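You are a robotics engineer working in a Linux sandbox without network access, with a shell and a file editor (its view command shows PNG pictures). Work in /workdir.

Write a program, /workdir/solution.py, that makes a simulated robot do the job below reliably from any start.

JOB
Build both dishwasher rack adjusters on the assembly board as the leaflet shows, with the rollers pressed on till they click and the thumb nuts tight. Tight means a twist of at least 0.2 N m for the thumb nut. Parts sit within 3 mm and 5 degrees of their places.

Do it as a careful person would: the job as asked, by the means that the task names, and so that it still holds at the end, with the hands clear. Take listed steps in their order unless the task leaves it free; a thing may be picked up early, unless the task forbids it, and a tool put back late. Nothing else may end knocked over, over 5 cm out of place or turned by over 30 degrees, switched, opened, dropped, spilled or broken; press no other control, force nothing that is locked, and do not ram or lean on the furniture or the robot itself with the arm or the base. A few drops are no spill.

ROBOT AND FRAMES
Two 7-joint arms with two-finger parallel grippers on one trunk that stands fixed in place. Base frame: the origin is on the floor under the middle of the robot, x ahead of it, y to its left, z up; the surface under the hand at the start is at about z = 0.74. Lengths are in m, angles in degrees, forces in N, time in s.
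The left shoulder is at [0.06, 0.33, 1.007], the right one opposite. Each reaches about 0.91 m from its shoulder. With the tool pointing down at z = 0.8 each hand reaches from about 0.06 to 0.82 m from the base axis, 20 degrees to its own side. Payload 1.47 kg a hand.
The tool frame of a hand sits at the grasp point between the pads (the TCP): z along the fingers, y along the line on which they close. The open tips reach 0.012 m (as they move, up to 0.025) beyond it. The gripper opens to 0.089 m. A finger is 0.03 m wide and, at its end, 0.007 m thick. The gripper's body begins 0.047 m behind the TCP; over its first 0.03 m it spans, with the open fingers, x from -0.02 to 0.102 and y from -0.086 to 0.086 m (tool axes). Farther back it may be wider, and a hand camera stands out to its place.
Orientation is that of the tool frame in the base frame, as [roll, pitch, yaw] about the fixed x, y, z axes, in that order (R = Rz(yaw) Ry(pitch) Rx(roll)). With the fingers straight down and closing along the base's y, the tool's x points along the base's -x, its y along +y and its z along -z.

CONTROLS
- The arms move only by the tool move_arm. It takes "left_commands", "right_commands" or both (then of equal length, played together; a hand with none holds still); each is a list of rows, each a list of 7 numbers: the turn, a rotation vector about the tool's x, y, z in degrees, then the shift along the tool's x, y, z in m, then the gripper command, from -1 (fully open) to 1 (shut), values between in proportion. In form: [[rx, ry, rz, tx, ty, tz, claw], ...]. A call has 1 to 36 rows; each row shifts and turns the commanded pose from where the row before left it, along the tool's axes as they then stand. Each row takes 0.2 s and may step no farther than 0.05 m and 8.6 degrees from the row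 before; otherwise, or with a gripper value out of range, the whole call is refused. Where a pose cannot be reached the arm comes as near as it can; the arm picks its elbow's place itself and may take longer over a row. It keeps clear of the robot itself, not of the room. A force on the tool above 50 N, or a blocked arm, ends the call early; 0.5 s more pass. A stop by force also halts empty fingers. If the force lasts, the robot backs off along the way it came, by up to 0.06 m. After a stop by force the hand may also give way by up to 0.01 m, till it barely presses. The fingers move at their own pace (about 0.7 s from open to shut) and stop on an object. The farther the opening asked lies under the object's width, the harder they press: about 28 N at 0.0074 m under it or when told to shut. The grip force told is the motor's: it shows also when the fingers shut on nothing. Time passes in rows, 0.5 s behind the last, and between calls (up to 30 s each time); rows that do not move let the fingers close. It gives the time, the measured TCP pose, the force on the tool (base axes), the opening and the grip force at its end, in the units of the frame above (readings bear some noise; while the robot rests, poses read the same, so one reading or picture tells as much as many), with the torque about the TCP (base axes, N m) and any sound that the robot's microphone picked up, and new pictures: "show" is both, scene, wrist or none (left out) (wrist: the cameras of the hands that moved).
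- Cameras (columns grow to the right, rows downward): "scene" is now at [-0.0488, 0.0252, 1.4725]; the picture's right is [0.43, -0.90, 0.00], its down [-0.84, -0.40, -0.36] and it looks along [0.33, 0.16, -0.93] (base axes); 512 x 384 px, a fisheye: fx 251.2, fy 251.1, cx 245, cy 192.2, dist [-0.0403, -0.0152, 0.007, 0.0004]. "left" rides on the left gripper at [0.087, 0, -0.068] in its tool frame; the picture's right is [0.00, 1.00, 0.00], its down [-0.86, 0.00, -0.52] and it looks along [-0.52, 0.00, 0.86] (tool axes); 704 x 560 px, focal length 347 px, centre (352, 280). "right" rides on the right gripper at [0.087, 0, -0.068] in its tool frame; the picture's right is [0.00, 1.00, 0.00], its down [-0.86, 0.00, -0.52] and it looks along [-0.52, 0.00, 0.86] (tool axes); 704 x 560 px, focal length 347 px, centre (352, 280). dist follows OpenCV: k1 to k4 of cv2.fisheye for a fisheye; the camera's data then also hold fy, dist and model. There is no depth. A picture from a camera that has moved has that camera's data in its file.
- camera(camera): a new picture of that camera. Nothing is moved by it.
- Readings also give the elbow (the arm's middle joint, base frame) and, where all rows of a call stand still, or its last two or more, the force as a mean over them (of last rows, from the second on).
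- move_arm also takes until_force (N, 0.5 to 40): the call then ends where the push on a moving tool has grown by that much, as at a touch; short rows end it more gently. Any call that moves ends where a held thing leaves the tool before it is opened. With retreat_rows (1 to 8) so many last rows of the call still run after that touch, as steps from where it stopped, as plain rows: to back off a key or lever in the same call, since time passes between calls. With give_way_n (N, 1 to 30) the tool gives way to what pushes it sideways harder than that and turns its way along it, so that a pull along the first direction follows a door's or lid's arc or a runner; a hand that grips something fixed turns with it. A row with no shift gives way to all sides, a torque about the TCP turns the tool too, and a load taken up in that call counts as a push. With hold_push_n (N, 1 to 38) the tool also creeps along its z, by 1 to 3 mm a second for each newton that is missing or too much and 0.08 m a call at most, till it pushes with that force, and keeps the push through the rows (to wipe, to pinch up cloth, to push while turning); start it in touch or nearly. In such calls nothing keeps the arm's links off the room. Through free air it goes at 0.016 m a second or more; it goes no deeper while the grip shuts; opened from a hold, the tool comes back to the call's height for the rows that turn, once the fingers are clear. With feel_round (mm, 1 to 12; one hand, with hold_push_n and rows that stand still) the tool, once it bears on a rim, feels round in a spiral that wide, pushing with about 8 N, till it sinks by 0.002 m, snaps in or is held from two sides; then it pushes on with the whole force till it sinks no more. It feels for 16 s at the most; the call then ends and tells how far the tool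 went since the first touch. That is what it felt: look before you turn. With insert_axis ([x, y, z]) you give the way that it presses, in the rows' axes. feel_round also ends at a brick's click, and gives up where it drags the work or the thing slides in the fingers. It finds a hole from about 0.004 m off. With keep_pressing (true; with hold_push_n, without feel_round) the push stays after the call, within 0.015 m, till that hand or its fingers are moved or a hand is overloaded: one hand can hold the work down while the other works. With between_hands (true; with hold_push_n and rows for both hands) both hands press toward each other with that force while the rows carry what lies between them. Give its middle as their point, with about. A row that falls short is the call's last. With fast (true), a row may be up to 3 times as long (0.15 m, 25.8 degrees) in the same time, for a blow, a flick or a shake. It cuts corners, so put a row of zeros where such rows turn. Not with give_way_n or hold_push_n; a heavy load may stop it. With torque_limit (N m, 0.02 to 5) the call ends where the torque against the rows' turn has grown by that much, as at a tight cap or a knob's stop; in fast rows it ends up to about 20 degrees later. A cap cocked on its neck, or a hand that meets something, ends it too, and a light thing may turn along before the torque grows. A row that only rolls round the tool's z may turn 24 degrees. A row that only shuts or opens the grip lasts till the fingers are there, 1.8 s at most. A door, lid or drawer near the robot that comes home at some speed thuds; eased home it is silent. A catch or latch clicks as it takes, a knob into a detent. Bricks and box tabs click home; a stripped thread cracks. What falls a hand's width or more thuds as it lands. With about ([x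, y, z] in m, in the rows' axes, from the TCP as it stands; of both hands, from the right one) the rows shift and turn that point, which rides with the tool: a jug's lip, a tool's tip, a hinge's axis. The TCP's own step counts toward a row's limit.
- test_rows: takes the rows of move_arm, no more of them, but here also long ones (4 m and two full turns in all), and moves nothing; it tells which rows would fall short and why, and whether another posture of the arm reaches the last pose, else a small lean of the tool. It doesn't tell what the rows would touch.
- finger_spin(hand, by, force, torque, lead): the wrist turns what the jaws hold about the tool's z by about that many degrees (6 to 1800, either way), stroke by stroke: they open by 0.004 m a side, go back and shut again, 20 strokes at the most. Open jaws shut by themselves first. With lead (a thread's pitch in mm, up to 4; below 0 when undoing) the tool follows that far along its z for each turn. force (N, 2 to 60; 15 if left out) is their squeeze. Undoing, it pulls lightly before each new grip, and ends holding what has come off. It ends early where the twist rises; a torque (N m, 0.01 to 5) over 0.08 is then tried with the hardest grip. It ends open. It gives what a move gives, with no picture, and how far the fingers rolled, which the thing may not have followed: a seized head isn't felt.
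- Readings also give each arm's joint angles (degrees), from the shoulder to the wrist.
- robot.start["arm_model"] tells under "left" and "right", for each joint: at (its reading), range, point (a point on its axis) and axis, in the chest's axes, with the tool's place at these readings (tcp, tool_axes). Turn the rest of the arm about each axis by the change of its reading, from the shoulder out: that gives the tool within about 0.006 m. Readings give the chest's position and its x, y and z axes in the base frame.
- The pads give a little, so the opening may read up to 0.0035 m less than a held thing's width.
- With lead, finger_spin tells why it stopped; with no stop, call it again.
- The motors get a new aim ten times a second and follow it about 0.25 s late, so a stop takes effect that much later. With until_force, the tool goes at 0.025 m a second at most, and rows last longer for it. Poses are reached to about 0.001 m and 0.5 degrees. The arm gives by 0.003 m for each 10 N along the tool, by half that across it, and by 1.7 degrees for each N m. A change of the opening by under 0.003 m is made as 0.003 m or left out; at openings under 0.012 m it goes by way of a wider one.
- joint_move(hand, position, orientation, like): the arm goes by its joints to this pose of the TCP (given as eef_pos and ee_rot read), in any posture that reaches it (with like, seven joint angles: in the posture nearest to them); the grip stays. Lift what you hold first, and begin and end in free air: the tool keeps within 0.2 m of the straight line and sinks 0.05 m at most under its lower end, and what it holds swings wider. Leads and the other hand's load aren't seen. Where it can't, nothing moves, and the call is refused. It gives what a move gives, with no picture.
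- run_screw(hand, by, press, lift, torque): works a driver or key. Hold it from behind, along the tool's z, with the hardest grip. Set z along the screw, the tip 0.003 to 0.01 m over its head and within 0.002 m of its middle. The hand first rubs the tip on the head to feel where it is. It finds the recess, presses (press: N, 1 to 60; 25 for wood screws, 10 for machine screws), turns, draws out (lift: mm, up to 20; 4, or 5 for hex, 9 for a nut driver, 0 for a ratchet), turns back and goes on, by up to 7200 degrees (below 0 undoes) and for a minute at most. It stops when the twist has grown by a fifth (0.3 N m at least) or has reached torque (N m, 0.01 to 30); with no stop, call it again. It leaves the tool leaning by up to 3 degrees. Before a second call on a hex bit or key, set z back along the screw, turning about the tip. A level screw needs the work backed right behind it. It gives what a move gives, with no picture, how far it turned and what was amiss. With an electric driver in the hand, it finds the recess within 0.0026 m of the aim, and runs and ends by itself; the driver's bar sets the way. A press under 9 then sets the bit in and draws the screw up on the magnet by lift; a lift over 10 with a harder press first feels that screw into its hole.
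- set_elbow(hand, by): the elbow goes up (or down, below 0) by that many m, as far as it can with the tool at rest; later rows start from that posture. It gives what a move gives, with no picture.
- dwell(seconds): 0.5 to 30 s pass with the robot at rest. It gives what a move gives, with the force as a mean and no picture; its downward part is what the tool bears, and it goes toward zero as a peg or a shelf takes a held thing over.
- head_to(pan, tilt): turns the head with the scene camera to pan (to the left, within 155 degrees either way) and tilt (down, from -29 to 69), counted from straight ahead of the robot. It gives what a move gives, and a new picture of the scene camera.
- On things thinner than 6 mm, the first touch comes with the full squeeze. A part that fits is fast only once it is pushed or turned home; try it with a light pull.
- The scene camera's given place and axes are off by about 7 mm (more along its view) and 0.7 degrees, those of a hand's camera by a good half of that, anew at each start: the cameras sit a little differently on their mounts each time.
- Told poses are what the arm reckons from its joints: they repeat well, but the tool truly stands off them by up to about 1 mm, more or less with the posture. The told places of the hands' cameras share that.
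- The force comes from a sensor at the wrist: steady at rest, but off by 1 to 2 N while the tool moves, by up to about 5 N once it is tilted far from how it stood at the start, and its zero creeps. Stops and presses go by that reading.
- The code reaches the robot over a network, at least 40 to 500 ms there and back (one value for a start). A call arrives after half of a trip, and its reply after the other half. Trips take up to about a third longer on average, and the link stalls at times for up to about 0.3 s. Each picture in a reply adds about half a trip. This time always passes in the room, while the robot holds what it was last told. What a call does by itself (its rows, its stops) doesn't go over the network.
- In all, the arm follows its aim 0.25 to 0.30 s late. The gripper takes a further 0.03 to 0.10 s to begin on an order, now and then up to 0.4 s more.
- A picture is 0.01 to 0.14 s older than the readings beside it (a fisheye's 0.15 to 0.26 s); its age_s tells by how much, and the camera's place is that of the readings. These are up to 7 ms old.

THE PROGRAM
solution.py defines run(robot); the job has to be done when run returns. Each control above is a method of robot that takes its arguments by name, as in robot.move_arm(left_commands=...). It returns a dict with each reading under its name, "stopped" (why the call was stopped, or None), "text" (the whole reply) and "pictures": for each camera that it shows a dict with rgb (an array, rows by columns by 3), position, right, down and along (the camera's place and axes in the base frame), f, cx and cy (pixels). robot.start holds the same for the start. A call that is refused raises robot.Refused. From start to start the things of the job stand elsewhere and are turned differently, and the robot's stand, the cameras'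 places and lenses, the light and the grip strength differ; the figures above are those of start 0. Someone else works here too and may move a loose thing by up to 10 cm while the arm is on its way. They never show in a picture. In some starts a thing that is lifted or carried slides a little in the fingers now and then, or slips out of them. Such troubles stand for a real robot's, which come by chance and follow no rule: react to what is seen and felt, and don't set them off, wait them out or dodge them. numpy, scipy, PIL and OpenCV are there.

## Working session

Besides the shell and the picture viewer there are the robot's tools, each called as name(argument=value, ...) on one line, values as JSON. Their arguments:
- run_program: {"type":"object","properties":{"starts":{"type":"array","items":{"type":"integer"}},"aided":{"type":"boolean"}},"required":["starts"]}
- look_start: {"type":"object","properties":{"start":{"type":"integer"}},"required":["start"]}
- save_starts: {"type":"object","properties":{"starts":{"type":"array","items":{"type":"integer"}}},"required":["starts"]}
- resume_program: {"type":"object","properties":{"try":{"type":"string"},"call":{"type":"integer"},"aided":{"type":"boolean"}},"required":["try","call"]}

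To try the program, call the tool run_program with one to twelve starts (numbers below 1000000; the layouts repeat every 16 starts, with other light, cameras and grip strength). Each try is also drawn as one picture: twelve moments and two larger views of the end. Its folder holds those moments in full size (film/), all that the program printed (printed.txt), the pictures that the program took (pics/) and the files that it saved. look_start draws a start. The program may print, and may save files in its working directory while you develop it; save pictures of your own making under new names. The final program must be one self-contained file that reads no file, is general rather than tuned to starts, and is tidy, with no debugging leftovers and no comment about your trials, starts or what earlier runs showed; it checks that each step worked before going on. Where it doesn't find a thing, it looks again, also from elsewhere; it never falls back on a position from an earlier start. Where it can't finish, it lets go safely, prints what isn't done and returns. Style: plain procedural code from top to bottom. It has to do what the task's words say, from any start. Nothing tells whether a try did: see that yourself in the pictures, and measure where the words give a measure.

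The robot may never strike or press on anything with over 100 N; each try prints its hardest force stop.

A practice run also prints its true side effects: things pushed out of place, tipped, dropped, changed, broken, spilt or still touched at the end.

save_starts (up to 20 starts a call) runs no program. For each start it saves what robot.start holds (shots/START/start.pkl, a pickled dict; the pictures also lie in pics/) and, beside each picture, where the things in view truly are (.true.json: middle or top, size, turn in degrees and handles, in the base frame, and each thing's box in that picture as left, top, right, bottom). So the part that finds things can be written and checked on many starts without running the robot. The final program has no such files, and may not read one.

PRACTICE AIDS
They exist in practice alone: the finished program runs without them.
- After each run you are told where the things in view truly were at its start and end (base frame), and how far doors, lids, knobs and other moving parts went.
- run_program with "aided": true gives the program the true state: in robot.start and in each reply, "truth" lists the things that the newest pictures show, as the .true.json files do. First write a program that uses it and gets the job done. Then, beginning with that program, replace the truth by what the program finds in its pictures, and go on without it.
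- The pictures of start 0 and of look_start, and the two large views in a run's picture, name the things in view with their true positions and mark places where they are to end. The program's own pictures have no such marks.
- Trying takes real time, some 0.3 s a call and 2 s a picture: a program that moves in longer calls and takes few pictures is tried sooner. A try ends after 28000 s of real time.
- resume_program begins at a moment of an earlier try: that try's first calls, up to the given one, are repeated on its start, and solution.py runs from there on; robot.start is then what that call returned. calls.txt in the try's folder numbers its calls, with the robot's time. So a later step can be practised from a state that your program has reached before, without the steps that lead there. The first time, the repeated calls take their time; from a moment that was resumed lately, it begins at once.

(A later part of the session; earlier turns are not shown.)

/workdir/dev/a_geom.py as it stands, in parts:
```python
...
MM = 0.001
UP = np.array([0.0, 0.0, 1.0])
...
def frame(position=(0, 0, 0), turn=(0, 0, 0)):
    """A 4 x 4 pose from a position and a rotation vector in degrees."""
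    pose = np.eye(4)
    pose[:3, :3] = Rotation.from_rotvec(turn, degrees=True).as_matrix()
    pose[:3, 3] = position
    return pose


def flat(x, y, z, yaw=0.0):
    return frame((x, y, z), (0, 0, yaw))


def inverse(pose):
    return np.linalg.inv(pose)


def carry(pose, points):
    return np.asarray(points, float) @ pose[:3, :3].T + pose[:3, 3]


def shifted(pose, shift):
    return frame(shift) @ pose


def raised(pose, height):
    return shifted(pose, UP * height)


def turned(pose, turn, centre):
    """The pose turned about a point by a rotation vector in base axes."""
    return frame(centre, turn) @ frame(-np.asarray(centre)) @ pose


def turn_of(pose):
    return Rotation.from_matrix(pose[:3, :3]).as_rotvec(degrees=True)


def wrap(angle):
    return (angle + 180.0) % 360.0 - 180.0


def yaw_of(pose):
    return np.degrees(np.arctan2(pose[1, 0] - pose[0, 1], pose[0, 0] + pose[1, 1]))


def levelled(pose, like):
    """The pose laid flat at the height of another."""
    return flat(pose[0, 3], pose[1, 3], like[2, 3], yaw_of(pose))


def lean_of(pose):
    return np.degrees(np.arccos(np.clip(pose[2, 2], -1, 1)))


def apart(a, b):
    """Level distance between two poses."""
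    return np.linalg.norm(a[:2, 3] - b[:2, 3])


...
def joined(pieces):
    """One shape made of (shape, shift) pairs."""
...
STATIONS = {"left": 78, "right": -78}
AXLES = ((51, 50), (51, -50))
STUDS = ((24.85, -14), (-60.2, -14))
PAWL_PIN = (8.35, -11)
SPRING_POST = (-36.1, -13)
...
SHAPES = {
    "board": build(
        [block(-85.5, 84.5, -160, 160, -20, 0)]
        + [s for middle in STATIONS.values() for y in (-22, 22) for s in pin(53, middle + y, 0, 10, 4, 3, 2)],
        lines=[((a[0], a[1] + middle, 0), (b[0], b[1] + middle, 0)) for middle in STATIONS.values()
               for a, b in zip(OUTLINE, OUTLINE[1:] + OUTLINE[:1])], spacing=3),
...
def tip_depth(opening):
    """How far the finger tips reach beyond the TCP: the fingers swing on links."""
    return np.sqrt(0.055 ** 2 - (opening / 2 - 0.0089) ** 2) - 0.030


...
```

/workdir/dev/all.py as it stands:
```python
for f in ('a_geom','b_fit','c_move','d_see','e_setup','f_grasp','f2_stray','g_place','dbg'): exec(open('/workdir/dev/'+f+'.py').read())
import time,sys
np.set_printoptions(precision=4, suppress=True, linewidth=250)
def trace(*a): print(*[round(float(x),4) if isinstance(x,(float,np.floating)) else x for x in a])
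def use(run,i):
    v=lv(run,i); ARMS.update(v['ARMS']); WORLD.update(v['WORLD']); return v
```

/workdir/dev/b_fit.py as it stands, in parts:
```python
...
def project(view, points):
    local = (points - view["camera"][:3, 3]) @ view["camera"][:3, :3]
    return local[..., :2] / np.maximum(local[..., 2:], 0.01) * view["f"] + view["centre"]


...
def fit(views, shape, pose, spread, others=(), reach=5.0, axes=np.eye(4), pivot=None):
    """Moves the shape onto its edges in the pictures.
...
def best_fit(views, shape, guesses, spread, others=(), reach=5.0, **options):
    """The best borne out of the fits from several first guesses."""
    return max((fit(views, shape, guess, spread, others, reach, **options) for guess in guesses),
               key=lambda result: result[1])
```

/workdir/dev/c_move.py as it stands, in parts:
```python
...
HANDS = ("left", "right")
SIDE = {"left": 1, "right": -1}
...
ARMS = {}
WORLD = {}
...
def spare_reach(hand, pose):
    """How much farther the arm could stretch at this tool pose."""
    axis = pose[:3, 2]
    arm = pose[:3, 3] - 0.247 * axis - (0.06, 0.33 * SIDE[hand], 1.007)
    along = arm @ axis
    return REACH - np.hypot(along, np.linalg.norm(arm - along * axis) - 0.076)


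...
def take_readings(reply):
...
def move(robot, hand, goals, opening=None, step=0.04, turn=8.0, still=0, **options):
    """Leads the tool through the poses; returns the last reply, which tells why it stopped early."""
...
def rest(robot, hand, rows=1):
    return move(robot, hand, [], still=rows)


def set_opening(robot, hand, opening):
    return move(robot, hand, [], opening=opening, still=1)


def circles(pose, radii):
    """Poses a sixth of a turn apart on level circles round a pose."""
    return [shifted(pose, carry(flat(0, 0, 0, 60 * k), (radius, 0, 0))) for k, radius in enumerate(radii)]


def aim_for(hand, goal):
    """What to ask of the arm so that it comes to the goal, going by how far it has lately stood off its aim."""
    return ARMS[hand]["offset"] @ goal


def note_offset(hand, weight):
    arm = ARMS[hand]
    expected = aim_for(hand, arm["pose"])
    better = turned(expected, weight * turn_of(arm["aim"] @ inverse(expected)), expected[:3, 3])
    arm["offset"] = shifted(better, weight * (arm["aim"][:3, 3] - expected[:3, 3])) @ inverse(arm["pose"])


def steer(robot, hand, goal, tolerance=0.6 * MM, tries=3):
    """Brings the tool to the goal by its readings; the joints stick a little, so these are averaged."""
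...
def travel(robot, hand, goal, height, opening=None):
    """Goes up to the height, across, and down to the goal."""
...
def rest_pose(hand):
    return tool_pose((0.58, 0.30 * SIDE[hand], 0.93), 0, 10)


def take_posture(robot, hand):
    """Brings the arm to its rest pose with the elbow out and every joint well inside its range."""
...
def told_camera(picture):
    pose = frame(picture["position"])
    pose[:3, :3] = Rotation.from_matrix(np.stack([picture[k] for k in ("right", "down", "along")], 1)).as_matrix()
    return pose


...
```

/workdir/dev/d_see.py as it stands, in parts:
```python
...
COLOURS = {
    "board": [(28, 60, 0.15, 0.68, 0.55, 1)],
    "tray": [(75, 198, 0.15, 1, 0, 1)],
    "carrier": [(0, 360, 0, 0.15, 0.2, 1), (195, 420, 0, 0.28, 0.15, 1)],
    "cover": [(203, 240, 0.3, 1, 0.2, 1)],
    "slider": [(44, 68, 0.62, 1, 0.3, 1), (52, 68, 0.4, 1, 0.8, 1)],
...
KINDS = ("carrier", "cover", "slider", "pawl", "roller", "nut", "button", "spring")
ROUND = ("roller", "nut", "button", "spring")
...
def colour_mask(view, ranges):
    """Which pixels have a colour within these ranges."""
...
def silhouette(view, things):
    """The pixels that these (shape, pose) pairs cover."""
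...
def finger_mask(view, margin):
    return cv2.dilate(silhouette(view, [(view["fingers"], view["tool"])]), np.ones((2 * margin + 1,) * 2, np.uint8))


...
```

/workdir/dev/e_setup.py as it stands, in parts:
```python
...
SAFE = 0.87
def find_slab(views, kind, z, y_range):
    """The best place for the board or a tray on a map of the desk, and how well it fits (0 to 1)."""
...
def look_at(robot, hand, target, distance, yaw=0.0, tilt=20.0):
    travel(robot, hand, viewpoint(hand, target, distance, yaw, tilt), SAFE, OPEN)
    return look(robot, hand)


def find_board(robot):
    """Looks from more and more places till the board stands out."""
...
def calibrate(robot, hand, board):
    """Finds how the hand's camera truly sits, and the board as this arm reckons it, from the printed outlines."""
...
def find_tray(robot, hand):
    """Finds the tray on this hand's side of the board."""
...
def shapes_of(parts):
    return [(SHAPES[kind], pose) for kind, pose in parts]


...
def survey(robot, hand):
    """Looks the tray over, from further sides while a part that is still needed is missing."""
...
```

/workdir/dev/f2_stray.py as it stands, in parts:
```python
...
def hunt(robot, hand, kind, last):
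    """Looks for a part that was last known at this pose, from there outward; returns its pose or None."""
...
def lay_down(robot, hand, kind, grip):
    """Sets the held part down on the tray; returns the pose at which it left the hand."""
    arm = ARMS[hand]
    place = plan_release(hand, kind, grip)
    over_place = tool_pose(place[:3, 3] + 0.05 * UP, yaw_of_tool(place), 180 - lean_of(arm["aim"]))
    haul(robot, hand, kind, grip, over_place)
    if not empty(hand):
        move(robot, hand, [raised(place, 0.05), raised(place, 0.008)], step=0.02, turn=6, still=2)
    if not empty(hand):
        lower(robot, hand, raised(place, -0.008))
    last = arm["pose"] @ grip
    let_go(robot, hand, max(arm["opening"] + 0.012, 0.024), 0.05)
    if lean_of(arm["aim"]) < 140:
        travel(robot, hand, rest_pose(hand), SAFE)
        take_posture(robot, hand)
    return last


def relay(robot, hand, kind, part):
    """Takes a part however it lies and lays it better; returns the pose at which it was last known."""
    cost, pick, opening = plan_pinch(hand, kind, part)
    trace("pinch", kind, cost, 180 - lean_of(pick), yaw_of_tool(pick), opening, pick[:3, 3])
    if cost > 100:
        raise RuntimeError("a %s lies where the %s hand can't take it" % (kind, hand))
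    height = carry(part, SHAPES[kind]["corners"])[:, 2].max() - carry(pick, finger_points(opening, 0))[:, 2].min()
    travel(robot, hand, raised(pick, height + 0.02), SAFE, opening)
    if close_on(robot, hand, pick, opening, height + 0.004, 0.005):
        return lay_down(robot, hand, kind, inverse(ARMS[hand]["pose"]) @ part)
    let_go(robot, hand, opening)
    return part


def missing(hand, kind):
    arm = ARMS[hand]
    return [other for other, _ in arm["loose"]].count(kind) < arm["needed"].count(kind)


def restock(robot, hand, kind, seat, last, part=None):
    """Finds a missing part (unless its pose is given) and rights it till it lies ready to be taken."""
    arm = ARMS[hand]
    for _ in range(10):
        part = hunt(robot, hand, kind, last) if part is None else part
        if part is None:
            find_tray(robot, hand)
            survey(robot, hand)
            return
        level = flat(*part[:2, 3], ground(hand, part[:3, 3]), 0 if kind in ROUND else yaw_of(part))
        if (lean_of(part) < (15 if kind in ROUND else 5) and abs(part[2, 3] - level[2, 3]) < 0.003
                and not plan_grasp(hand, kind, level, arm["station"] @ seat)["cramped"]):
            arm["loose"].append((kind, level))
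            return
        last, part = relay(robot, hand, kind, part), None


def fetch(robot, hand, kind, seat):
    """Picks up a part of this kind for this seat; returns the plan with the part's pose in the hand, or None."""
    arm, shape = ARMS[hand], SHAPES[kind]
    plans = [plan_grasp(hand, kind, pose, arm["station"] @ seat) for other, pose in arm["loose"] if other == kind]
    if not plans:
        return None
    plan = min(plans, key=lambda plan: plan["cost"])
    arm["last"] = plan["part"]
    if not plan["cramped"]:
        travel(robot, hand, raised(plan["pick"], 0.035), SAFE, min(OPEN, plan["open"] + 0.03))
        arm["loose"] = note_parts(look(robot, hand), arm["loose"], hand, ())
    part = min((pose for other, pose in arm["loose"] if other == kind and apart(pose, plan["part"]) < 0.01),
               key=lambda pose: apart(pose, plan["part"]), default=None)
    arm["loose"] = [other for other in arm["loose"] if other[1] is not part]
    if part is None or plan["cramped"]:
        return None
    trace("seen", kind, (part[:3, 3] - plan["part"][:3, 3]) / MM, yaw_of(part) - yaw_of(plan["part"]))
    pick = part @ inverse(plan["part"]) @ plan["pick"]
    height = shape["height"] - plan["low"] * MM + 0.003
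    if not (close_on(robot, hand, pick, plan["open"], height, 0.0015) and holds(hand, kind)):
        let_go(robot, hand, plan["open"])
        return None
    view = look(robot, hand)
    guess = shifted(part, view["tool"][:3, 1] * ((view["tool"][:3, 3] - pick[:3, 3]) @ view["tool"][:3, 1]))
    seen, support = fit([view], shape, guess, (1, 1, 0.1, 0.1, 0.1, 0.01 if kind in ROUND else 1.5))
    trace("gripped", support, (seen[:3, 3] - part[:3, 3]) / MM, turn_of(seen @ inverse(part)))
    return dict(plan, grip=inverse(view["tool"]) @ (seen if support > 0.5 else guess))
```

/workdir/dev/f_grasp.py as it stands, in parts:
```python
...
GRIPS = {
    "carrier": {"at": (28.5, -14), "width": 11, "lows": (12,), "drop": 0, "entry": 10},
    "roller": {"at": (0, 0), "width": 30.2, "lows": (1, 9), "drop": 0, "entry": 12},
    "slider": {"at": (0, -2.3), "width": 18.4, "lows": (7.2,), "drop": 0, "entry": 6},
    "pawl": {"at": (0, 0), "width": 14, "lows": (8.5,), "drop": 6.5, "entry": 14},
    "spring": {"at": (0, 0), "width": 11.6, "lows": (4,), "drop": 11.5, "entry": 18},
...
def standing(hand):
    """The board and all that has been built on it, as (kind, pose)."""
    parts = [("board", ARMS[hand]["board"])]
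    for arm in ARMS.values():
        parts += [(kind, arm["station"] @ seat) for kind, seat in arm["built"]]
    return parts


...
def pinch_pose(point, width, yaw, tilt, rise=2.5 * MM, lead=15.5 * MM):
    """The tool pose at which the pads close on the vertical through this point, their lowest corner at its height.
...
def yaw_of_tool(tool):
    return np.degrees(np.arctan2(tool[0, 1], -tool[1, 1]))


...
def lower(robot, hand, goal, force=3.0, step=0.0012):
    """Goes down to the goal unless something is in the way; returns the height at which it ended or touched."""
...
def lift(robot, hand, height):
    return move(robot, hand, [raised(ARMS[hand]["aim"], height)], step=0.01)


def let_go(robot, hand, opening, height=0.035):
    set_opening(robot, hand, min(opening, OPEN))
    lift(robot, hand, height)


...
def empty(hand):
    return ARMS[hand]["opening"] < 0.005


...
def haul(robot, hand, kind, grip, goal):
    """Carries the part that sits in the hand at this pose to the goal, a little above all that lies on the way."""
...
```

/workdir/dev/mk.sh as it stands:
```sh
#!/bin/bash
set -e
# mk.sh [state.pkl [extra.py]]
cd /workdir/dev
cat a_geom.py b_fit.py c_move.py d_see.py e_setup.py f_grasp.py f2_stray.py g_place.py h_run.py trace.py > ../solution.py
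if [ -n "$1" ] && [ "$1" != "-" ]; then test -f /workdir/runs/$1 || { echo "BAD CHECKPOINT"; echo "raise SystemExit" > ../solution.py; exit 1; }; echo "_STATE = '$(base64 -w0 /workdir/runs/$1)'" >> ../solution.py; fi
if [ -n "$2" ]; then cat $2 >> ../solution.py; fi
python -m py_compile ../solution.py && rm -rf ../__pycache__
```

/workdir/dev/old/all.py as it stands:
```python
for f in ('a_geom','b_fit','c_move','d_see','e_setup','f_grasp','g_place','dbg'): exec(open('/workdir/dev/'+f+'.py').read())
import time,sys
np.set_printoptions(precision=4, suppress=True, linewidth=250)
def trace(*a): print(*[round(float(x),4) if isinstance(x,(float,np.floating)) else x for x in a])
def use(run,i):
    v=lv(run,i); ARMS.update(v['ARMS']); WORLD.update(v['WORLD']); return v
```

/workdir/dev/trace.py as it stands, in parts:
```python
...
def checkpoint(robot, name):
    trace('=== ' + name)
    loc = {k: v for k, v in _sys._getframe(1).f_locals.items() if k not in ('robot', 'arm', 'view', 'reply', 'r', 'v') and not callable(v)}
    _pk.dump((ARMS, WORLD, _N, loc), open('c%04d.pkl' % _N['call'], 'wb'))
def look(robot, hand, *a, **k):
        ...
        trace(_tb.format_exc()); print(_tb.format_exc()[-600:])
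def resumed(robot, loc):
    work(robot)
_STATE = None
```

```bash
cd /workdir/dev; python - <<'E'
def sub(f,a,b,n=1):
    s=open(f).read(); assert a in s,(f,a); open(f,'w').write(s.replace(a,b,n))
sub('f2_stray.py','''def restock(robot, hand, kind, seat, last, part=None):
    """Finds a missing part (unless its pose is given) and rights it till it lies ready to be taken."""
    arm = ARMS[hand]
    for _ in range(10):
        part = hunt(robot, hand, kind, last) if part is None else part
''','''def restock(robot, hand, kind, seat):
    """Finds a missing part and rights it till it lies ready to be taken."""
    arm = ARMS[hand]
    for _ in range(10):
        part = hunt(robot, hand, kind, arm["last"])
''')
sub('f2_stray.py','''        last, part = relay(robot, hand, kind, part), None
''','''        arm["last"] = part
        relay(robot, hand, kind, part)
''')
sub('f2_stray.py','''    """Takes a part however it lies and lays it better; returns the pose at which it was last known."""''','''    """Takes a part however it lies and lays it better."""''')
sub('f2_stray.py','''        return lay_down(robot, hand, kind, inverse(ARMS[hand]["pose"]) @ part)
    let_go(robot, hand, opening)
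    return part
''','''        lay_down(robot, hand, kind, inverse(ARMS[hand]["pose"]) @ part)
    else:
        let_go(robot, hand, opening)
''')
sub('f2_stray.py','''"""Sets the held part down on the tray; returns the pose at which it left the hand."""''','''"""Sets the held part down on the tray."""''')
sub('f2_stray.py','''    last = arm["pose"] @ grip
''','''    arm["last"] = arm["pose"] @ grip
''')
sub('f2_stray.py','''        take_posture(robot, hand)
    return last
''','''        take_posture(robot, hand)
''')
sub('f2_stray.py','''    if not plans:
        return None
''','''    if not plans:
        raise RuntimeError("no %s for the %s adjuster is to be found" % (kind, hand))
''')
E
cat > g_place.py <<'E'


# ---------------------------------------------------------------- putting a part in its place

def seat_at(x, y, z):
    return flat(x * MM, y * MM, z * MM)


SEATS = {"carrier": [seat_at(0, 0, 0)], "roller": [seat_at(*at, 6) for at in AXLES], "slider": [seat_at(-12, 15, 5)],
         "spring": [seat_at(*SPRING_POST, 5)], "pawl": [seat_at(*PAWL_PIN, 5)], "button": [seat_at(*SPRING_POST, 16)],
         "cover": [seat_at(-16.05, 0, 20)], "nut": [seat_at(*at, 24) for at in STUDS]}


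def outline_of(hand):
    """The pose of this hand's carrier if it lies exactly in its printed outline."""
    return ARMS[hand]["board"] @ seat_at(0, STATIONS[hand], 0)


def note_board(hand, board):
    change = levelled(board, ARMS[hand]["board"]) @ inverse(ARMS[hand]["board"])
    for arm in ARMS.values():
        arm["board"], arm["station"] = change @ arm["board"], change @ arm["station"]


def find_station(view, hand, extra=()):
    """Follows the board and this hand's carrier in the picture; returns the station as seen there, or None."""
    arm = ARMS[hand]
    board, support = arm["board"], 0.0
    for spread, reach in (((4, 4, 0.1, 0.02, 0.02, 1.5), 12), ((1, 1, 0.3, 0.05, 0.05, 0.4), 4)):
        change = board @ inverse(arm["board"])
        others = [(shape, change @ pose) for shape, pose in shapes_of(standing(hand)[1:])] + list(extra)
        board, support = fit([view], SHAPES["board"], board, spread, others, reach)
    trace("  board", support, (board[:3, 3] - arm["board"][:3, 3]) / MM, yaw_of(board) - yaw_of(arm["board"]))
    if support < 0.45:
        return None
    note_board(hand, board)
    if not arm["built"]:
        return board @ seat_at(0, STATIONS[hand], 0)
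    pins = carry(outline_of(hand), (0.053, 0, 0))
    guesses = [arm["station"]] + [turned(outline_of(hand), UP * yaw, pins) for yaw in (0, -1.5, 1.5)]
    assembly = joined([(SHAPES[kind], seat[:3, 3]) for kind, seat in arm["built"]])
    station, support = best_fit([view], assembly, guesses, (0.7, 0.7, 0.3, 0.05, 0.05, 0.7), extra, pivot=pins)
    others = shapes_of((kind, station @ seat) for kind, seat in arm["built"][1:]) + list(extra)
    carrier, borne_out = fit([view], SHAPES["carrier"], station, (0.4, 0.4, 0.2, 0.03, 0.03, 0.2), others, 2.5)
    trace("  station", support, borne_out, (carrier[:3, 3] - station[:3, 3]) / MM, (station[:3, 3] - arm["station"][:3, 3]) / MM, yaw_of(carrier) - yaw_of(outline_of(hand)))
    if support < 0.45:
        return None
    station = carrier if borne_out > 0.5 else station
    arm["station"] = levelled(station, arm["station"])
    return station


def regain_station(robot, hand):
    """Looks for the station from above, wherever the board has got to."""
    views = []
    for y in (0.0, 0.1, -0.08):
        views.append(look_at(robot, hand, carry(ARMS[hand]["board"], (0, y * SIDE[hand], 0)), 0.27))
        if find_station(views[-1], hand) is not None:
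            return
        board = find_slab(views, "board", ARMS[hand]["board"][2, 3], (-0.5, 0.5))[0]
        board, support = fit(views, SHAPES["board"], board, (6, 6, 0.1, 0.02, 0.02, 2), reach=16)
        if support > 0.35:
            note_board(hand, board)
    raise RuntimeError("the %s carrier is not to be seen on the board" % hand)


def in_hand(view, kind, grip):
    """The pose of the held part in the picture, and whether it has slid since it sat in the hand at grip."""
    shape, guess = SHAPES[kind], view["tool"] @ grip
    pinch = carry(guess, np.array([*GRIPS[kind]["at"], GRIPS[kind]["lows"][0] + 4]) * MM)
    spin = 0.01 if kind in ROUND else 2 if kind == "carrier" else 0.3
    options = {"axes": flat(0, 0, 0, yaw_of_tool(view["tool"])), "pivot": pinch}
    held, support = fit([view], shape, guess, (0.5, 0.3, 0.15, 0.3, 0.5, spin), **options)
    guesses = [raised(turned(guess, angle * view["tool"][:3, 1], pinch), -slide)
               for angle in (0, -12, 12, -28, 28) for slide in (0, 0.004)]
    slid, better = best_fit([view], shape, guesses, (2, 0.3, 2, 0.5, 5, spin), **options)
    trace("  held", kind, support, (held[:3, 3] - guess[:3, 3]) / MM, lean_of(held), "|", better, (slid[:3, 3] - guess[:3, 3]) / MM, lean_of(slid))
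    if better > max(support + 0.15, 0.5):
        held = slid
    elif support < 0.5:
        held = guess
    return held, lean_of(held) > 3 or np.linalg.norm(carry(held @ inverse(guess), pinch) - pinch) > 1.8 * MM


def work_in(robot, hand, goal, slack, overrun):
    """Lowers the held part till the tool is within slack of the goal, feeling round lightly wherever it catches."""
    radius, lowest = 1.0 * MM, np.inf
    while radius < 3 * MM and not empty(hand):
        height = lower(robot, hand, raised(goal, -overrun)) - overrun
        if height < slack:
            return True
        radius = 1.0 * MM if height < lowest - 2 * MM else radius + 0.45 * MM
        lowest = min(lowest, height)
        middle = aim_for(hand, raised(goal, height - 2 * MM))
        move(robot, hand, circles(middle, [radius] * 8) + [middle], still=1)
    return False


def bring(robot, hand, kind, plan, seat, wary):
    """Carries the held part to its seat, works it in and lets go; else lays it down. Tells whether it went in."""
    arm, grip, station = ARMS[hand], plan["grip"], ARMS[hand]["station"]
    entry, drop = GRIPS[kind]["entry"] * MM, GRIPS[kind]["drop"] * MM
    haul(robot, hand, kind, grip, raised(plan["place"], entry + 0.008 - drop))
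    for _ in range(2):
        if empty(hand):
            break
        view = look(robot, hand)
        held, slid = in_hand(view, kind, grip)
        station = find_station(view, hand, [(SHAPES[kind], held)])
        if wary and (slid or station is None):
            grip = inverse(view["tool"]) @ held
            break
        goal = (arm["station"] if station is None else station) @ seat
        turn = 0.0 if kind in ROUND else wrap(yaw_of(goal) - yaw_of(held))
        tool = shifted(turned(view["tool"], UP * turn, held[:3, 3]), goal[:3, 3] - held[:3, 3])
        steer(robot, hand, raised(tool, entry + 2.5 * MM))
        if work_in(robot, hand, raised(tool, drop), 2 * MM, 0 if drop else MM):
            trace("down", kind, (arm["pose"][:3, 3] - tool[:3, 3]) / MM, arm["force"])
            arm["last"] = goal
            set_opening(robot, hand, plan["free"])
            return True
        move(robot, hand, [aim_for(hand, raised(tool, entry + 0.008))], step=0.005, still=2)
    trace("## not in", kind, arm["opening"], station is None)
    if empty(hand):
        arm["last"] = arm["pose"] @ grip
        let_go(robot, hand, plan["free"])
    else:
        lay_down(robot, hand, kind, grip)
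    if station is None:
        regain_station(robot, hand)
    return False


def sits(views, hand, kind, seat):
    """Whether the pictures show the part in its seat."""
    shape, place = SHAPES[kind], ARMS[hand]["station"] @ seat
    others = shapes_of(standing(hand)[1:])
    seen, support = fit(views, shape, place, (1, 1, 2, 1, 1, 0.01 if kind in ROUND else 2), others)
    covered = [colour_mask(view, COLOURS[kind])[silhouette(view, [(shape, seen)]) > finger_mask(view, 3)] for view in views]
    error = inverse(place) @ seen
    trace("placed", kind, support, np.concatenate(covered).mean(), error[:3, 3] / MM, turn_of(error))
    return (support > (0.3 if kind == "button" else 0.5) and np.concatenate(covered).mean() > 0.4
            and np.linalg.norm(error[:3, 3]) < 2.5 * MM and np.linalg.norm(turn_of(error)) < 4.5)


def check_seat(robot, hand, kind, seat):
    """Looks whether the part sits in its seat, from further sides if the first picture doesn't show that."""
    move(robot, hand, [], opening=0.06, still=3)
    place = ARMS[hand]["station"] @ seat
    view = look(robot, hand)
    find_station(view, hand, [(SHAPES[kind], place)])
    if sits([view], hand, kind, seat):
        return True
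    views = [look_at(robot, hand, place[:3, 3], 0.16, yaw, tilt) for yaw, tilt in ((0, 40), (70, 5), (-70, 5))]
    return sits(views, hand, kind, seat)


def press_roller(robot, hand, seat):
    """Presses on the roller with the shut finger tips; tells whether it snapped onto its axle."""
    arm = ARMS[hand]
    top = carry(arm["station"] @ seat, UP * SHAPES["roller"]["height"])
    turn = frame((0, 0, 0), turn_of(arm["pose"]))
    touch = shifted(turn, top - carry(turn, (-0.0155 if lean_of(turn) < 177.5 else 0, 0, tip_depth(0))))
    move(robot, hand, [aim_for(hand, raised(touch, 0.008))], opening=0.0, still=4)
    for force in (22, 34):
        if "snap" not in WORLD["heard"]:
            lower(robot, hand, raised(touch, -0.03), force, 0.0015)
    trace("pressed", WORLD["heard"], (arm["pose"][:3, 3] - touch[:3, 3]) / MM, arm["force"])
    move(robot, hand, [raised(touch, 0.03)], step=0.01)
    return "snap" in WORLD["heard"]


# ---------------------------------------------------------------- screwing a nut down

PITCH = 1.0 * MM
THREAD = 6 * MM
TIGHT = 0.2
NUT_FREE = 0.034


def nut_hold(nut, yaw, tilt):
    return pinch_pose(carry(nut, 0.0145 * UP), GRIPS["nut"]["width"] * MM, yaw, tilt, rise=5 * MM)


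def stroke_range(hand, nut):
    """A tilt at which the hand can swing far round the nut, and the yaws at which a stroke begins and ends."""
    choices = []
    for tilt in range(0, 36, 5):
        yaws = [yaw for yaw in range(-90, 91, 5) if spare_reach(hand, nut_hold(nut, yaw, tilt)) > 0.01]
        if yaws:
            choices.append((yaws[-1] - yaws[0] - 3 * tilt, tilt, yaws[-1], yaws[0]))
    return max(choices)[1:]


def swing(robot, hand, nut, tilt, yaw, push=0.0, opening=None, turn=20.0, **options):
    """Turns the hand round the nut's axis to this yaw, sinking by push on the way; the fingers move first."""
    arm = ARMS[hand]
    start = yaw_of_tool(arm["aim"])
    shares = np.linspace(0, 1, int(abs(yaw - start) / turn) + 2)[1:]
    poses = [aim_for(hand, raised(nut_hold(nut, start + share * (yaw - start), tilt), -push * min(1, 3 * share)))
             for share in shares]
    return move(robot, hand, [arm["aim"]] * (opening is not None) + poses, opening, turn=turn + 4, still=2,
                fast=turn > 8, **options)


def twist_on(hand, nut):
    """The twist that the nut takes from the hand."""
    arm = ARMS[hand]
    return (arm["moment"] + np.cross(arm["pose"][:3, 3] - nut[:3, 3], arm["force"]))[2]


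def tighten(robot, hand, nut, tilt, first, last):
    """Twists the snug nut in small steps till it is well tight or the pads slip; returns the greatest twist."""
    swing(robot, hand, nut, tilt, first, turn=7.0)
    idle, twists = twist_on(hand, nut), [0.0]
    set_opening(robot, hand, 0.0)
    for yaw in range(first - 4, last - 1, -4):
        swing(robot, hand, nut, tilt, yaw, turn=7.0)
        twists.append(twist_on(hand, nut) - idle)
        if twists[-1] > 1.5 * TIGHT or max(twists) > max(1.2 * TIGHT, 1.2 * twists[-1]):
            break
    trace("twists", idle, np.array(twists), ARMS[hand]["grip"], ARMS[hand]["force"])
    return max(twists)


def screw_down(robot, hand, seat):
    """Runs the nut down its stud stroke by stroke and tightens it; tells whether there was a nut to turn."""
    arm = ARMS[hand]
    nut = raised(arm["station"] @ seat, THREAD)
    tilt, first, last = stroke_range(hand, nut)
    middle = (first + last) // 2
    trace("strokes", tilt, first, last)
    move(robot, hand, [nut_hold(nut, yaw_of_tool(arm["aim"]), tilt)], opening=NUT_FREE)
    turns, snug, twists = 0.0, False, []
    for count in range(90):
        start = min(first, middle + 24) if snug else first
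        swing(robot, hand, nut, tilt, start, opening=NUT_FREE)
        if snug or count % (4 if tilt < 10 else 2) == 0:
            note_offset(hand, 0.5)
            find_station(look(robot, hand), hand, [(SHAPES["nut"], nut)])
        nut = raised(arm["station"] @ seat, max(THREAD - turns * PITCH, 0))
        if snug:
            twists.append(tighten(robot, hand, nut, tilt, start, max(last, middle - 24)))
            snug = twists[-1] > 0.5 * TIGHT
        else:
            snug = bool(swing(robot, hand, nut, tilt, last, MM, 0.0, torque_limit=0.15)["stopped"])
        turns += (start - yaw_of_tool(arm["pose"])) / 360
        trace("  stroke", turns, snug, arm["force"], twist_on(hand, nut), arm["opening"], (arm["pose"][:3, 3] - nut_hold(nut, yaw_of_tool(arm["pose"]), tilt)[:3, 3]) / MM, arm["joints"])
        if empty(hand):
            return False
        if max(twists, default=0) > (1.2 if len(twists) < 4 else 1.05) * TIGHT:
            set_opening(robot, hand, NUT_FREE)
            return True
        if turns > 15 or len(twists) > 8:
            break
    raise RuntimeError("a nut of the %s adjuster doesn't get tight" % hand)


def square_up(robot, hand, seat):
    """Tightening turns the carrier as far as its pins let it; this draws it back into its outline by a nut."""
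    arm = ARMS[hand]
    for _ in range(3):
        swing(robot, hand, arm["station"] @ seat, 10, 0, turn=7.0)
        note_offset(hand, 0.5)
        find_station(look(robot, hand), hand)
        nut, goal = arm["station"] @ seat, outline_of(hand) @ seat
        trace("square", (goal[:3, 3] - nut[:3, 3]) / MM)
        if apart(nut, goal) < 1.2 * MM:
            return
        move(robot, hand, [aim_for(hand, nut_hold(nut, 0, 10))], still=1)
        set_opening(robot, hand, 0.0)
        move(robot, hand, [aim_for(hand, nut_hold(goal, 0, 10))], step=MM, still=2)
        set_opening(robot, hand, NUT_FREE)
        arm["station"] = outline_of(hand)
E
cat > h_run.py <<'E'


# ---------------------------------------------------------------- the job

def set_up(robot):
    WORLD.update(desk=0.74, heard="")
    for hand in HANDS:
        ARMS[hand] = {"claw": -1.0, "correction": np.eye(4), "offset": np.eye(4), "built": [], "loose": [],
                      "needed": [kind for kind, seats in SEATS.items() for _ in seats]}
    take_readings(robot.start)
    for hand, arm in ARMS.items():
        arm["aim"] = arm["pose"]
    for hand, arm in ARMS.items():
        take_posture(robot, hand)
        rest(robot, hand, 4)
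        arm["mount"] = inverse(arm["pose"]) @ told_camera(robot.camera(camera=hand)["pictures"][hand])
    board = find_board(robot)
    for hand, arm in ARMS.items():
        calibrate(robot, hand, board)
        arm["station"] = outline_of(hand)
        find_tray(robot, hand)
        survey(robot, hand)
        travel(robot, hand, rest_pose(hand), SAFE)


def fasten(robot, hand, kind, seat):
    """Finishes a part that has been let go on its seat; tells whether it is then as it should be."""
    if kind == "nut":
        return screw_down(robot, hand, seat)
    lift(robot, hand, 0.035)
    return press_roller(robot, hand, seat) if kind == "roller" else check_seat(robot, hand, kind, seat)


def install(robot, hand, kind, seat):
    """Fits one part, trying again from wherever it has got to when a step doesn't work."""
    arm = ARMS[hand]
    arm["last"] = arm["tray"]
    for attempt in range(10):
        if missing(hand, kind):
            trace("## restock", kind)
            restock(robot, hand, kind, seat)
        plan = fetch(robot, hand, kind, seat)
        WORLD["heard"] = ""
        if plan and bring(robot, hand, kind, plan, seat, wary=attempt % 4 < 3) and fasten(robot, hand, kind, seat):
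            break
    else:
        raise RuntimeError("the %s of the %s adjuster doesn't go in" % (kind, hand))
    arm["built"].append((kind, seat))
    arm["needed"].remove(kind)
    if not arm["needed"]:
        square_up(robot, hand, seat)
    if kind == "nut":
        travel(robot, hand, rest_pose(hand), SAFE)
        take_posture(robot, hand)


def withdraw(robot, hand):
    """Takes the hand clear; what it still holds is set down first."""
    arm = ARMS[hand]
    if arm["claw"] == 1 and not empty(hand):
        lower(robot, hand, raised(arm["aim"], WORLD["desk"] - arm["aim"][2, 3]), step=0.004)
        let_go(robot, hand, arm["opening"] + 0.008)
    if apart(arm["aim"], rest_pose(hand)) > 0.01:
        travel(robot, hand, rest_pose(hand), SAFE)


def steps():
    """The leaflet's steps in their order, as (hand, kind, seat)."""
    order = [(hand, kind) for kind in ("carrier", "roller") for hand in HANDS]
    order += [("left", kind) for kind in ("slider", "spring", "pawl", "button", "cover", "nut")]
    order += [("right", kind) for kind in ("slider", "pawl", "spring", "button", "cover", "nut")]
    return [(hand, kind, seat) for hand, kind in order for seat in SEATS[kind]]


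def work(robot, to_do):
    while to_do:
        hand, kind, seat = to_do[0]
        checkpoint(robot, "begin %s %s" % (hand, kind))
        withdraw(robot, "left" if hand == "right" else "right")
        install(robot, hand, kind, seat)
        to_do.pop(0)


def run(robot):
    to_do = steps()
    try:
        set_up(robot)
        work(robot, to_do)
        print("Both adjusters are built.")
    except (RuntimeError, robot.Refused) as trouble:
        trace("## stopped", _tb.format_exc())
        print("Stopped:", trouble)
        print("Not done:", ", ".join("%s %s" % step[:2] for step in to_do))
    for hand in HANDS:
        withdraw(robot, hand)
    trace("=== done")
E
python - <<'E'
s=open('/workdir/dev/trace.py').read()
s=s.replace('''def resumed(robot, loc):
    work(robot)''','''def remaining():
    return [(h, k, s) for h, k, s in steps() if not any(k == o and np.allclose(s, p) for o, p in ARMS[h]["built"])]
def resumed(robot, loc):
    work(robot, remaining())
    for hand in HANDS: withdraw(robot, hand)
    trace("=== done")''')
s=s.replace("loc = {k: v for k, v in _sys._getframe(1).f_locals.items() if k not in ('robot', 'arm', 'view', 'reply', 'r', 'v') and not callable(v)}","loc = {}")
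open('/workdir/dev/trace.py','w').write(s)
E
./mk.sh - && cat > /tmp/t.py <<'E'
exec(open('/workdir/dev/all.py').read())
import re,glob
_t=trace
def trace(*a):
    global L; L=a
for d in sorted(glob.glob('/workdir/runs/018_start*')):
    run=d.split('/')[-1]; lines=open(d+'/trace.txt').read().split('\n'); g=None
    for l in lines:
        w=l.split()
        if len(w)>5 and w[3]=='===' and w[4]=='begin': hand,kind=w[5],w[6]
        if len(w)>3 and w[3]=='gripped': gp=int(w[2][1:])
        if len(w)>3 and w[3]=='held' and kind!='carrier':
            v=use(run,gp); part=min((p for k,p in ARMS[hand]['loose'] if k==kind),key=lambda p:apart(p,v['tool']))
            guess=shifted(part,v['tool'][:3,1]*((v['tool'][:3,3]-carry(part,np.array([*GRIPS[kind]['at'],0])*MM))@v['tool'][:3,1]))
            seen,sup=fit([v],SHAPES[kind],guess,(1,1,.1,.1,.1,.01 if kind in ROUND else 1.5)); grip=inverse(v['tool'])@(seen if sup>.5 else guess)
            v=use(run,int(w[2][1:])); held,slid=in_hand(v,kind,grip)
            if slid or L[6]>L[2]+0.08: print(run,w[2],kind,slid,round(sup,2),round(L[2],2),L[3].round(1),round(L[4],1),'|',round(L[6],2),L[7].round(1),round(L[8],1))
E
time python /tmp/t.py; cd ../runs; grep -h -E "  (board|station) " 018_*/trace.txt | awk '{print $4, int($5*10)/10}' | sort | uniq -c | tr '\n' ';'
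```

```text
018_start0 p33 roller False 0.94 0.83 [-0.1  0.1 -0. ] 0.4 | 0.96 [-0.7 -0.  -1.6] 0.5
018_start0 p65 nut False 0.83 0.74 [-0.1 -0.1 -0. ] 0.4 | 0.84 [-1.3 -0.1 -1.4] 0.8
018_start0 p91 spring False 0.68 0.77 [-0.2 -0.1  0. ] 0.6 | 0.85 [-2.8 -0.6 -2.4] 28.4
018_start0 p95 button True 0.53 0.53 [ 0.1  0.  -0. ] 0.5 | 0.74 [2.1 0.  0. ] 10.1
018_start0 p103 nut True 0.77 0.67 [-0.  -0.2 -0. ] 0.1 | 0.84 [-1.5  0.  -1.7] 0.7
018_start0 p112 nut False 0.78 0.73 [-0.1 -0.1 -0. ] 0.7 | 0.87 [-1.2 -0.  -1. ] 0.1
018_start1 p29 roller False 0.92 0.82 [-0.   0.1 -0. ] 0.1 | 0.93 [-1.2  0.6 -2.5] 4.2
018_start1 p41 roller False 0.89 0.74 [-0.  -0.1 -0. ] 0.3 | 0.83 [-0.5 -0.3  3.8] 25.9
018_start1 p49 spring True 0.57 0.54 [ 0.1  0.  -0. ] 0.4 | 0.71 [-1.2 -0.2  0.7] 9.1
018_start1 p65 nut True 0.83 0.74 [ 0.   0.1 -0. ] 0.3 | 0.92 [ 0.4 -0.  -1.9] 2.2
018_start1 p77 nut False 0.75 0.64 [-0.1  0.2 -0. ] 0.5 | 0.78 [-2.2  0.1 -2. ] 1.7
018_start11 p29 roller False 0.83 0.7 [-0.1  0.  -0. ] 0.1 | 0.82 [-0.8  0.7 -1.2] 0.6
018_start11 p57 button False 0.34 0.3 [ 0.3 -0.3 -0. ] 0.2 | 0.52 [ 1.3 -0.5  0.8] 1.6
018_start11 p65 nut True 0.71 0.59 [-0.1 -0.  -0. ] 0.4 | 0.76 [-1.7  0.7 -1.9] 1.2
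018_start11 p75 nut False 0.74 0.65 [-0.1 -0.  -0. ] 0.6 | 0.77 [-1.8 -0.  -1.3] 0.8
018_start13 p29 roller True 0.88 0.76 [-0.  0. -0.] 0.7 | 0.93 [-1.1  1.5 -1.5] 7.3
018_start13 p33 roller False 0.72 0.79 [-0.2  0.1 -0. ] 0.2 | 0.9 [-0.7  1.  -0.7] 6.1
018_start13 p41 roller False 0.79 0.73 [-0.  -0.1 -0. ] 0.6 | 0.82 [-0.4 -0.5 -0.9] 0.7
018_start13 p45 slider False 0.79 0.8 [ 0.1 -0.  -0. ] 0.3 | 0.9 [-0.6 -0.  -1.1] 0.1
018_start13 p49 spring False 0.59 0.62 [-0.2 -0.   0. ] 0.1 | 0.72 [-4.  -1.1 -4.8] 20.0
018_start13 p65 nut True 0.76 0.63 [-0.1 -0.2 -0. ] 0.5 | 0.79 [-2.1  0.3 -2.3] 0.6
018_start13 p75 nut False 0.81 0.74 [-0.4 -0.1  0. ] 0.5 | 0.84 [-2.3 -0.  -1.3] 1.2
018_start13 p92 spring False 0.7 0.7 [-0.2 -0.1 -0. ] 0.5 | 0.82 [-0.9 -0.1 -5. ] 7.5
018_start13 p104 nut False 0.63 0.54 [-0.   0.1 -0. ] 0.0 | 0.67 [-2.6 -0.5 -2.2] 2.7
018_start13 p113 nut True 0.72 0.57 [-0.   0.1 -0. ] 0.4 | 0.73 [-2.1 -0.  -1.8] 0.6
018_start14 p29 roller True 0.87 0.73 [-0.1  0.1 -0. ] 0.1 | 0.89 [-1.3  1.3 -1.5] 7.0
018_start14 p33 roller False 0.93 0.83 [-0.2 -0.  -0. ] 0.2 | 0.94 [-0.8  0.  -2.8] 0.2
018_start14 p41 roller False 0.81 0.72 [-0.1 -0.  -0. ] 0.5 | 0.84 [-0.6 -0.5 -1.3] 0.5
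018_start14 p56 pawl False 0.73 0.71 [-0.1  0.   0. ] 0.2 | 0.81 [-0.8  0.  -0.9] 1.0
018_start14 p60 button False 0.49 0.45 [ 0.3  0.  -0. ] 0.3 | 0.6 [ 2.7 -0.   0.5] 11.2
018_start14 p68 nut False 0.81 0.67 [-0.1 -0.  -0. ] 0.2 | 0.81 [-1.4  0.7 -1.7] 1.2
018_start14 p95 spring False 0.55 0.62 [-0.1 -0.   0. ] 0.2 | 0.7 [-3.7 -0.2  1.3] 29.7
018_start14 p107 nut True 0.73 0.56 [-0.1  0.  -0. ] 0.3 | 0.72 [-2.3 -0.1 -1.5] 2.5
018_start14 p116 nut False 0.78 0.71 [ 0.   0.1 -0. ] 0.7 | 0.8 [-1.9 -0.1 -1.6] 1.3
018_start2 p29 roller False 0.87 0.79 [-0.1  0.1 -0. ] 0.4 | 0.89 [-0.5  0.8 -1.3] 0.8
018_start2 p33 roller True 0.81 0.72 [-0. -0. -0.] 0.3 | 0.93 [-0.9  1.1 -1.1] 6.8
018_start4 p49 spring True 0.75 0.63 [-0.2  0.   0. ] 0.2 | 0.81 [-4.  -0.4 -3.9] 27.6
018_start4 p65 nut False 0.83 0.71 [-0.  -0.1 -0. ] 0.1 | 0.83 [-1.5  0.  -1.6] 0.8
018_start4 p95 button False 0.37 0.45 [ 0.  -0.2 -0. ] 0.0 | 0.55 [ 2.  -0.2 -0.1] 11.1
018_start4 p103 nut False 0.82 0.65 [-0.1 -0.1 -0. ] 0.2 | 0.78 [-1.8  0.1 -1.7] 1.5
018_start4 p112 nut False 0.8 0.71 [ 0. -0. -0.] 0.6 | 0.84 [-1.8 -0.  -1.5] 1.2
018_start5 p29 roller True 0.7 0.66 [-0.   0.1 -0. ] 0.2 | 0.83 [-0.1  0.2  3.5] 21.2
018_start5 p57 button False 0.48 0.28 [-0.3  0.   0. ] 0.0 | 0.37 [3.9 0.2 1.5] 26.1
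018_start5 p65 nut True 0.66 0.61 [ 0.1  0.3 -0. ] 0.2 | 0.77 [-1.5  0.5 -3.3] 0.4
018_start7 p41 roller True 0.87 0.63 [-0.1  0.  -0. ] 0.2 | 0.8 [-0.8 -0.6 -1.8] 0.2
018_start7 p49 spring False 0.81 0.72 [-0.4  0.   0. ] 0.3 | 0.84 [-3.3 -0.9 -3.5] 27.1
018_start7 p57 button True 0.6 0.41 [ 0.1 -0.  -0. ] 0.0 | 0.7 [2.2 0.  0.2] 10.6
018_start7 p65 nut False 0.73 0.66 [ 0.  -0.1 -0. ] 0.0 | 0.76 [-2.1 -0.1 -1.5] 1.9
018_start8 p29 roller False 0.78 0.74 [ 0.   0.1 -0. ] 0.2 | 0.88 [-0.8  1.1 -0.9] 7.5
018_start8 p33 roller False 0.77 0.76 [-0.1  0.  -0. ] 0.4 | 0.88 [-0.6  1.1 -0.6] 7.3
018_start8 p45 slider False 0.81 0.72 [0.2 0.1 0. ] 0.2 | 0.85 [-0.7  0.2 -1.7] 2.9
      1 board 0.5;     25 board 0.6;     65 board 0.7;    208 board 0.8;     98 board 0.9;      4 station 0.4;      4 station 0.5;     10 station 0.6;     76 station 0.7;    233 station 0.8;     49 station 0.9;
real	0m42.046s
user	0m41.022s
sys	0m0.948s
```

```bash
cd /workdir/dev; cat > /tmp/t.py <<'E'
exec(open('/workdir/dev/all.py').read())
import re,glob,collections
R=collections.defaultdict(list)
for d in sorted(glob.glob('/workdir/runs/018_start*')):
    run=d.split('/')[-1]; lines=open(d+'/trace.txt').read().split('\n'); g=None
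    for l in lines:
        w=l.split()
        if len(w)>5 and w[3]=='===' and w[4]=='begin': hand,kind=w[5],w[6]
        if len(w)>3 and w[3]=='gripped': gp=int(w[2][1:])
        if len(w)>3 and w[3]=='held' and kind!='carrier':
            shape=SHAPES[kind]
            v=use(run,gp); part=min((p for k,p in ARMS[hand]['loose'] if k==kind),key=lambda p:apart(p,v['tool']))
            guess=shifted(part,v['tool'][:3,1]*((v['tool'][:3,3]-carry(part,np.array([*GRIPS[kind]['at'],0])*MM))@v['tool'][:3,1]))
            seen,sup=fit([v],shape,guess,(1,1,.1,.1,.1,.01 if kind in ROUND else 1.5)); grip=inverse(v['tool'])@(seen if sup>.5 else guess)
            v=use(run,int(w[2][1:])); g0=v['tool']@grip
            pinch = carry(g0, np.array([*GRIPS[kind]["at"], GRIPS[kind]["lows"][0] + 4]) * MM)
            for name,g in (('none',g0),('dn2',raised(g0,.002)),('dn4',raised(g0,.004)),('x3',shifted(g0,.003*v['tool'][:3,0])),('p8',turned(g0,8*v['tool'][:3,1],pinch)),('p-20',turned(g0,-20*v['tool'][:3,1],pinch))):
                h,s=fit([v],shape,g,(0.5,0.3,0.15,0.3,0.5,0.01 if kind in ROUND else .3),axes=flat(0,0,0,yaw_of_tool(v['tool'])),pivot=pinch)
                mv=np.abs(project(v,carry(h,shape['points']))-project(v,carry(g,shape['points']))).max()
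                R[kind,name].append((s/sup,mv))
for k in KINDS[1:]:
    print(k,' | '.join('%s r%s m%s'%(n,np.percentile(np.array(R[k,n])[:,0],(0,50,100)).round(2),np.percentile(np.array(R[k,n])[:,1],(50,100)).round(1)) for n in ('none','dn2','dn4','x3','p8','p-20')))
E
time python /tmp/t.py
```

```text
cover none r[0.88 1.   1.13] m[0.4 1.5] | dn2 r[0.64 0.83 0.97] m[1.8 3.3] | dn4 r[0.47 0.59 0.87] m[1.4 2.7] | x3 r[0.51 0.69 0.99] m[4.9 7.2] | p8 r[0.44 0.55 0.66] m[1.1 1.7] | p-20 r[0.21 0.27 0.33] m[1.2 2.1]
slider none r[0.89 1.   1.08] m[0.5 0.8] | dn2 r[0.72 0.86 0.96] m[1.7 2.1] | dn4 r[0.46 0.64 0.8 ] m[2.8 3.5] | x3 r[0.54 0.64 0.78] m[1.9 4.3] | p8 r[0.56 0.73 0.83] m[0.5 1.2] | p-20 r[0.37 0.47 0.61] m[2.9 3.7]
pawl none r[0.95 1.04 1.36] m[0.2 0.7] | dn2 r[0.78 0.92 1.1 ] m[2.2 2.8] | dn4 r[0.47 0.65 0.76] m[1.7 4.6] | x3 r[0.52 0.63 1.23] m[0.7 4.7] | p8 r[0.61 0.76 0.97] m[0.7 1.2] | p-20 r[0.55 0.7  0.89] m[1.3 2. ]
roller none r[0.72 0.94 1.16] m[0.2 1.6] | dn2 r[0.41 0.71 0.88] m[2.3 3.3] | dn4 r[0.34 0.5  0.73] m[1.5 2.3] | x3 r[0.2  0.55 0.79] m[3.5 6. ] | p8 r[0.57 0.74 1.02] m[0.8 1.9] | p-20 r[0.49 0.68 0.93] m[0.7 5.1]
nut none r[0.76 0.89 1.03] m[0.2 1. ] | dn2 r[0.45 0.59 0.74] m[2.  3.5] | dn4 r[0.3  0.43 0.64] m[2.7 3.6] | x3 r[0.26 0.38 0.6 ] m[3.6 5.8] | p8 r[0.5  0.66 0.83] m[0.6 0.9] | p-20 r[0.37 0.59 1.  ] m[2.5 3.8]
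button none r[0.57 1.   1.56] m[0.5 1.3] | dn2 r[0.49 0.88 1.2 ] m[2.  3.8] | dn4 r[0.39 0.63 1.14] m[1.1 3.6] | x3 r[0.36 0.85 1.11] m[1.6 4. ] | p8 r[0.56 1.07 1.64] m[1.  1.9] | p-20 r[0.2  0.51 0.96] m[1.3 2.4]
spring none r[0.78 1.01 1.22] m[0.4 0.9] | dn2 r[0.7  0.94 1.15] m[1.6 2.5] | dn4 r[0.51 0.84 1.06] m[1.1 3.4] | x3 r[0.58 0.91 1.16] m[0.8 2. ] | p8 r[0.63 0.88 1.1 ] m[0.8 1.9] | p-20 r[0.67 0.97 1.29] m[0.6 1.4]
real	0m24.226s
user	0m23.979s
sys	0m0.687s
```

```bash
cd /workdir/dev; python - <<'E'
s=open('g_place.py').read()
a=s.index('def in_hand'); b=s.index('def work_in')
s=s[:a]+'''def in_hand(view, kind, plan):
    """The pose of the held part in the picture, and whether it has slid since it was gripped."""
    shape, guess = SHAPES[kind], view["tool"] @ plan["grip"]
    pinch = carry(guess, np.array([*GRIPS[kind]["at"], plan["low"] + 4]) * MM)
    spin = 0.01 if kind in ROUND else 2 if kind == "carrier" else 0.3
    options = {"axes": flat(0, 0, 0, yaw_of_tool(view["tool"])), "pivot": pinch}
    held, support = fit([view], shape, guess, (0.5, 0.3, 0.15, 0.3, 0.5, spin), **options)
    moved = np.linalg.norm(carry(held @ inverse(guess), pinch) - pinch)
    trace("  held", kind, plan["support"], support, moved / MM, turn_of(held @ inverse(guess)))
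    if support > 0.72 * plan["support"] - 0.05 and moved < 0.8 * MM and lean_of(held) < 2:
        return held if support > 0.5 else guess, False
    guesses = [raised(turned(guess, angle * view["tool"][:3, 1], pinch), -slide)
               for angle in (0, -12, 12, -28, 28) for slide in (0, 0.004)]
    slid, better = best_fit([view], shape, guesses, (2, 0.3, 2, 0.5, 5, spin), **options)
    trace("## slid", better, (slid[:3, 3] - guess[:3, 3]) / MM, turn_of(slid @ inverse(guess)))
    return slid if better > support + 0.15 else held, True


'''+s[b:]
s=s.replace('in_hand(view, kind, grip)','in_hand(view, kind, plan)')
open('g_place.py','w').write(s)
s=open('f2_stray.py').read()
s=s.replace('return dict(plan, grip=inverse','return dict(plan, support=support, grip=inverse')
open('f2_stray.py','w').write(s)
E
./mk.sh -; python -m pyflakes ../solution.py 2>&1 | head
```

```text
python3.13: No module named pyflakes
```

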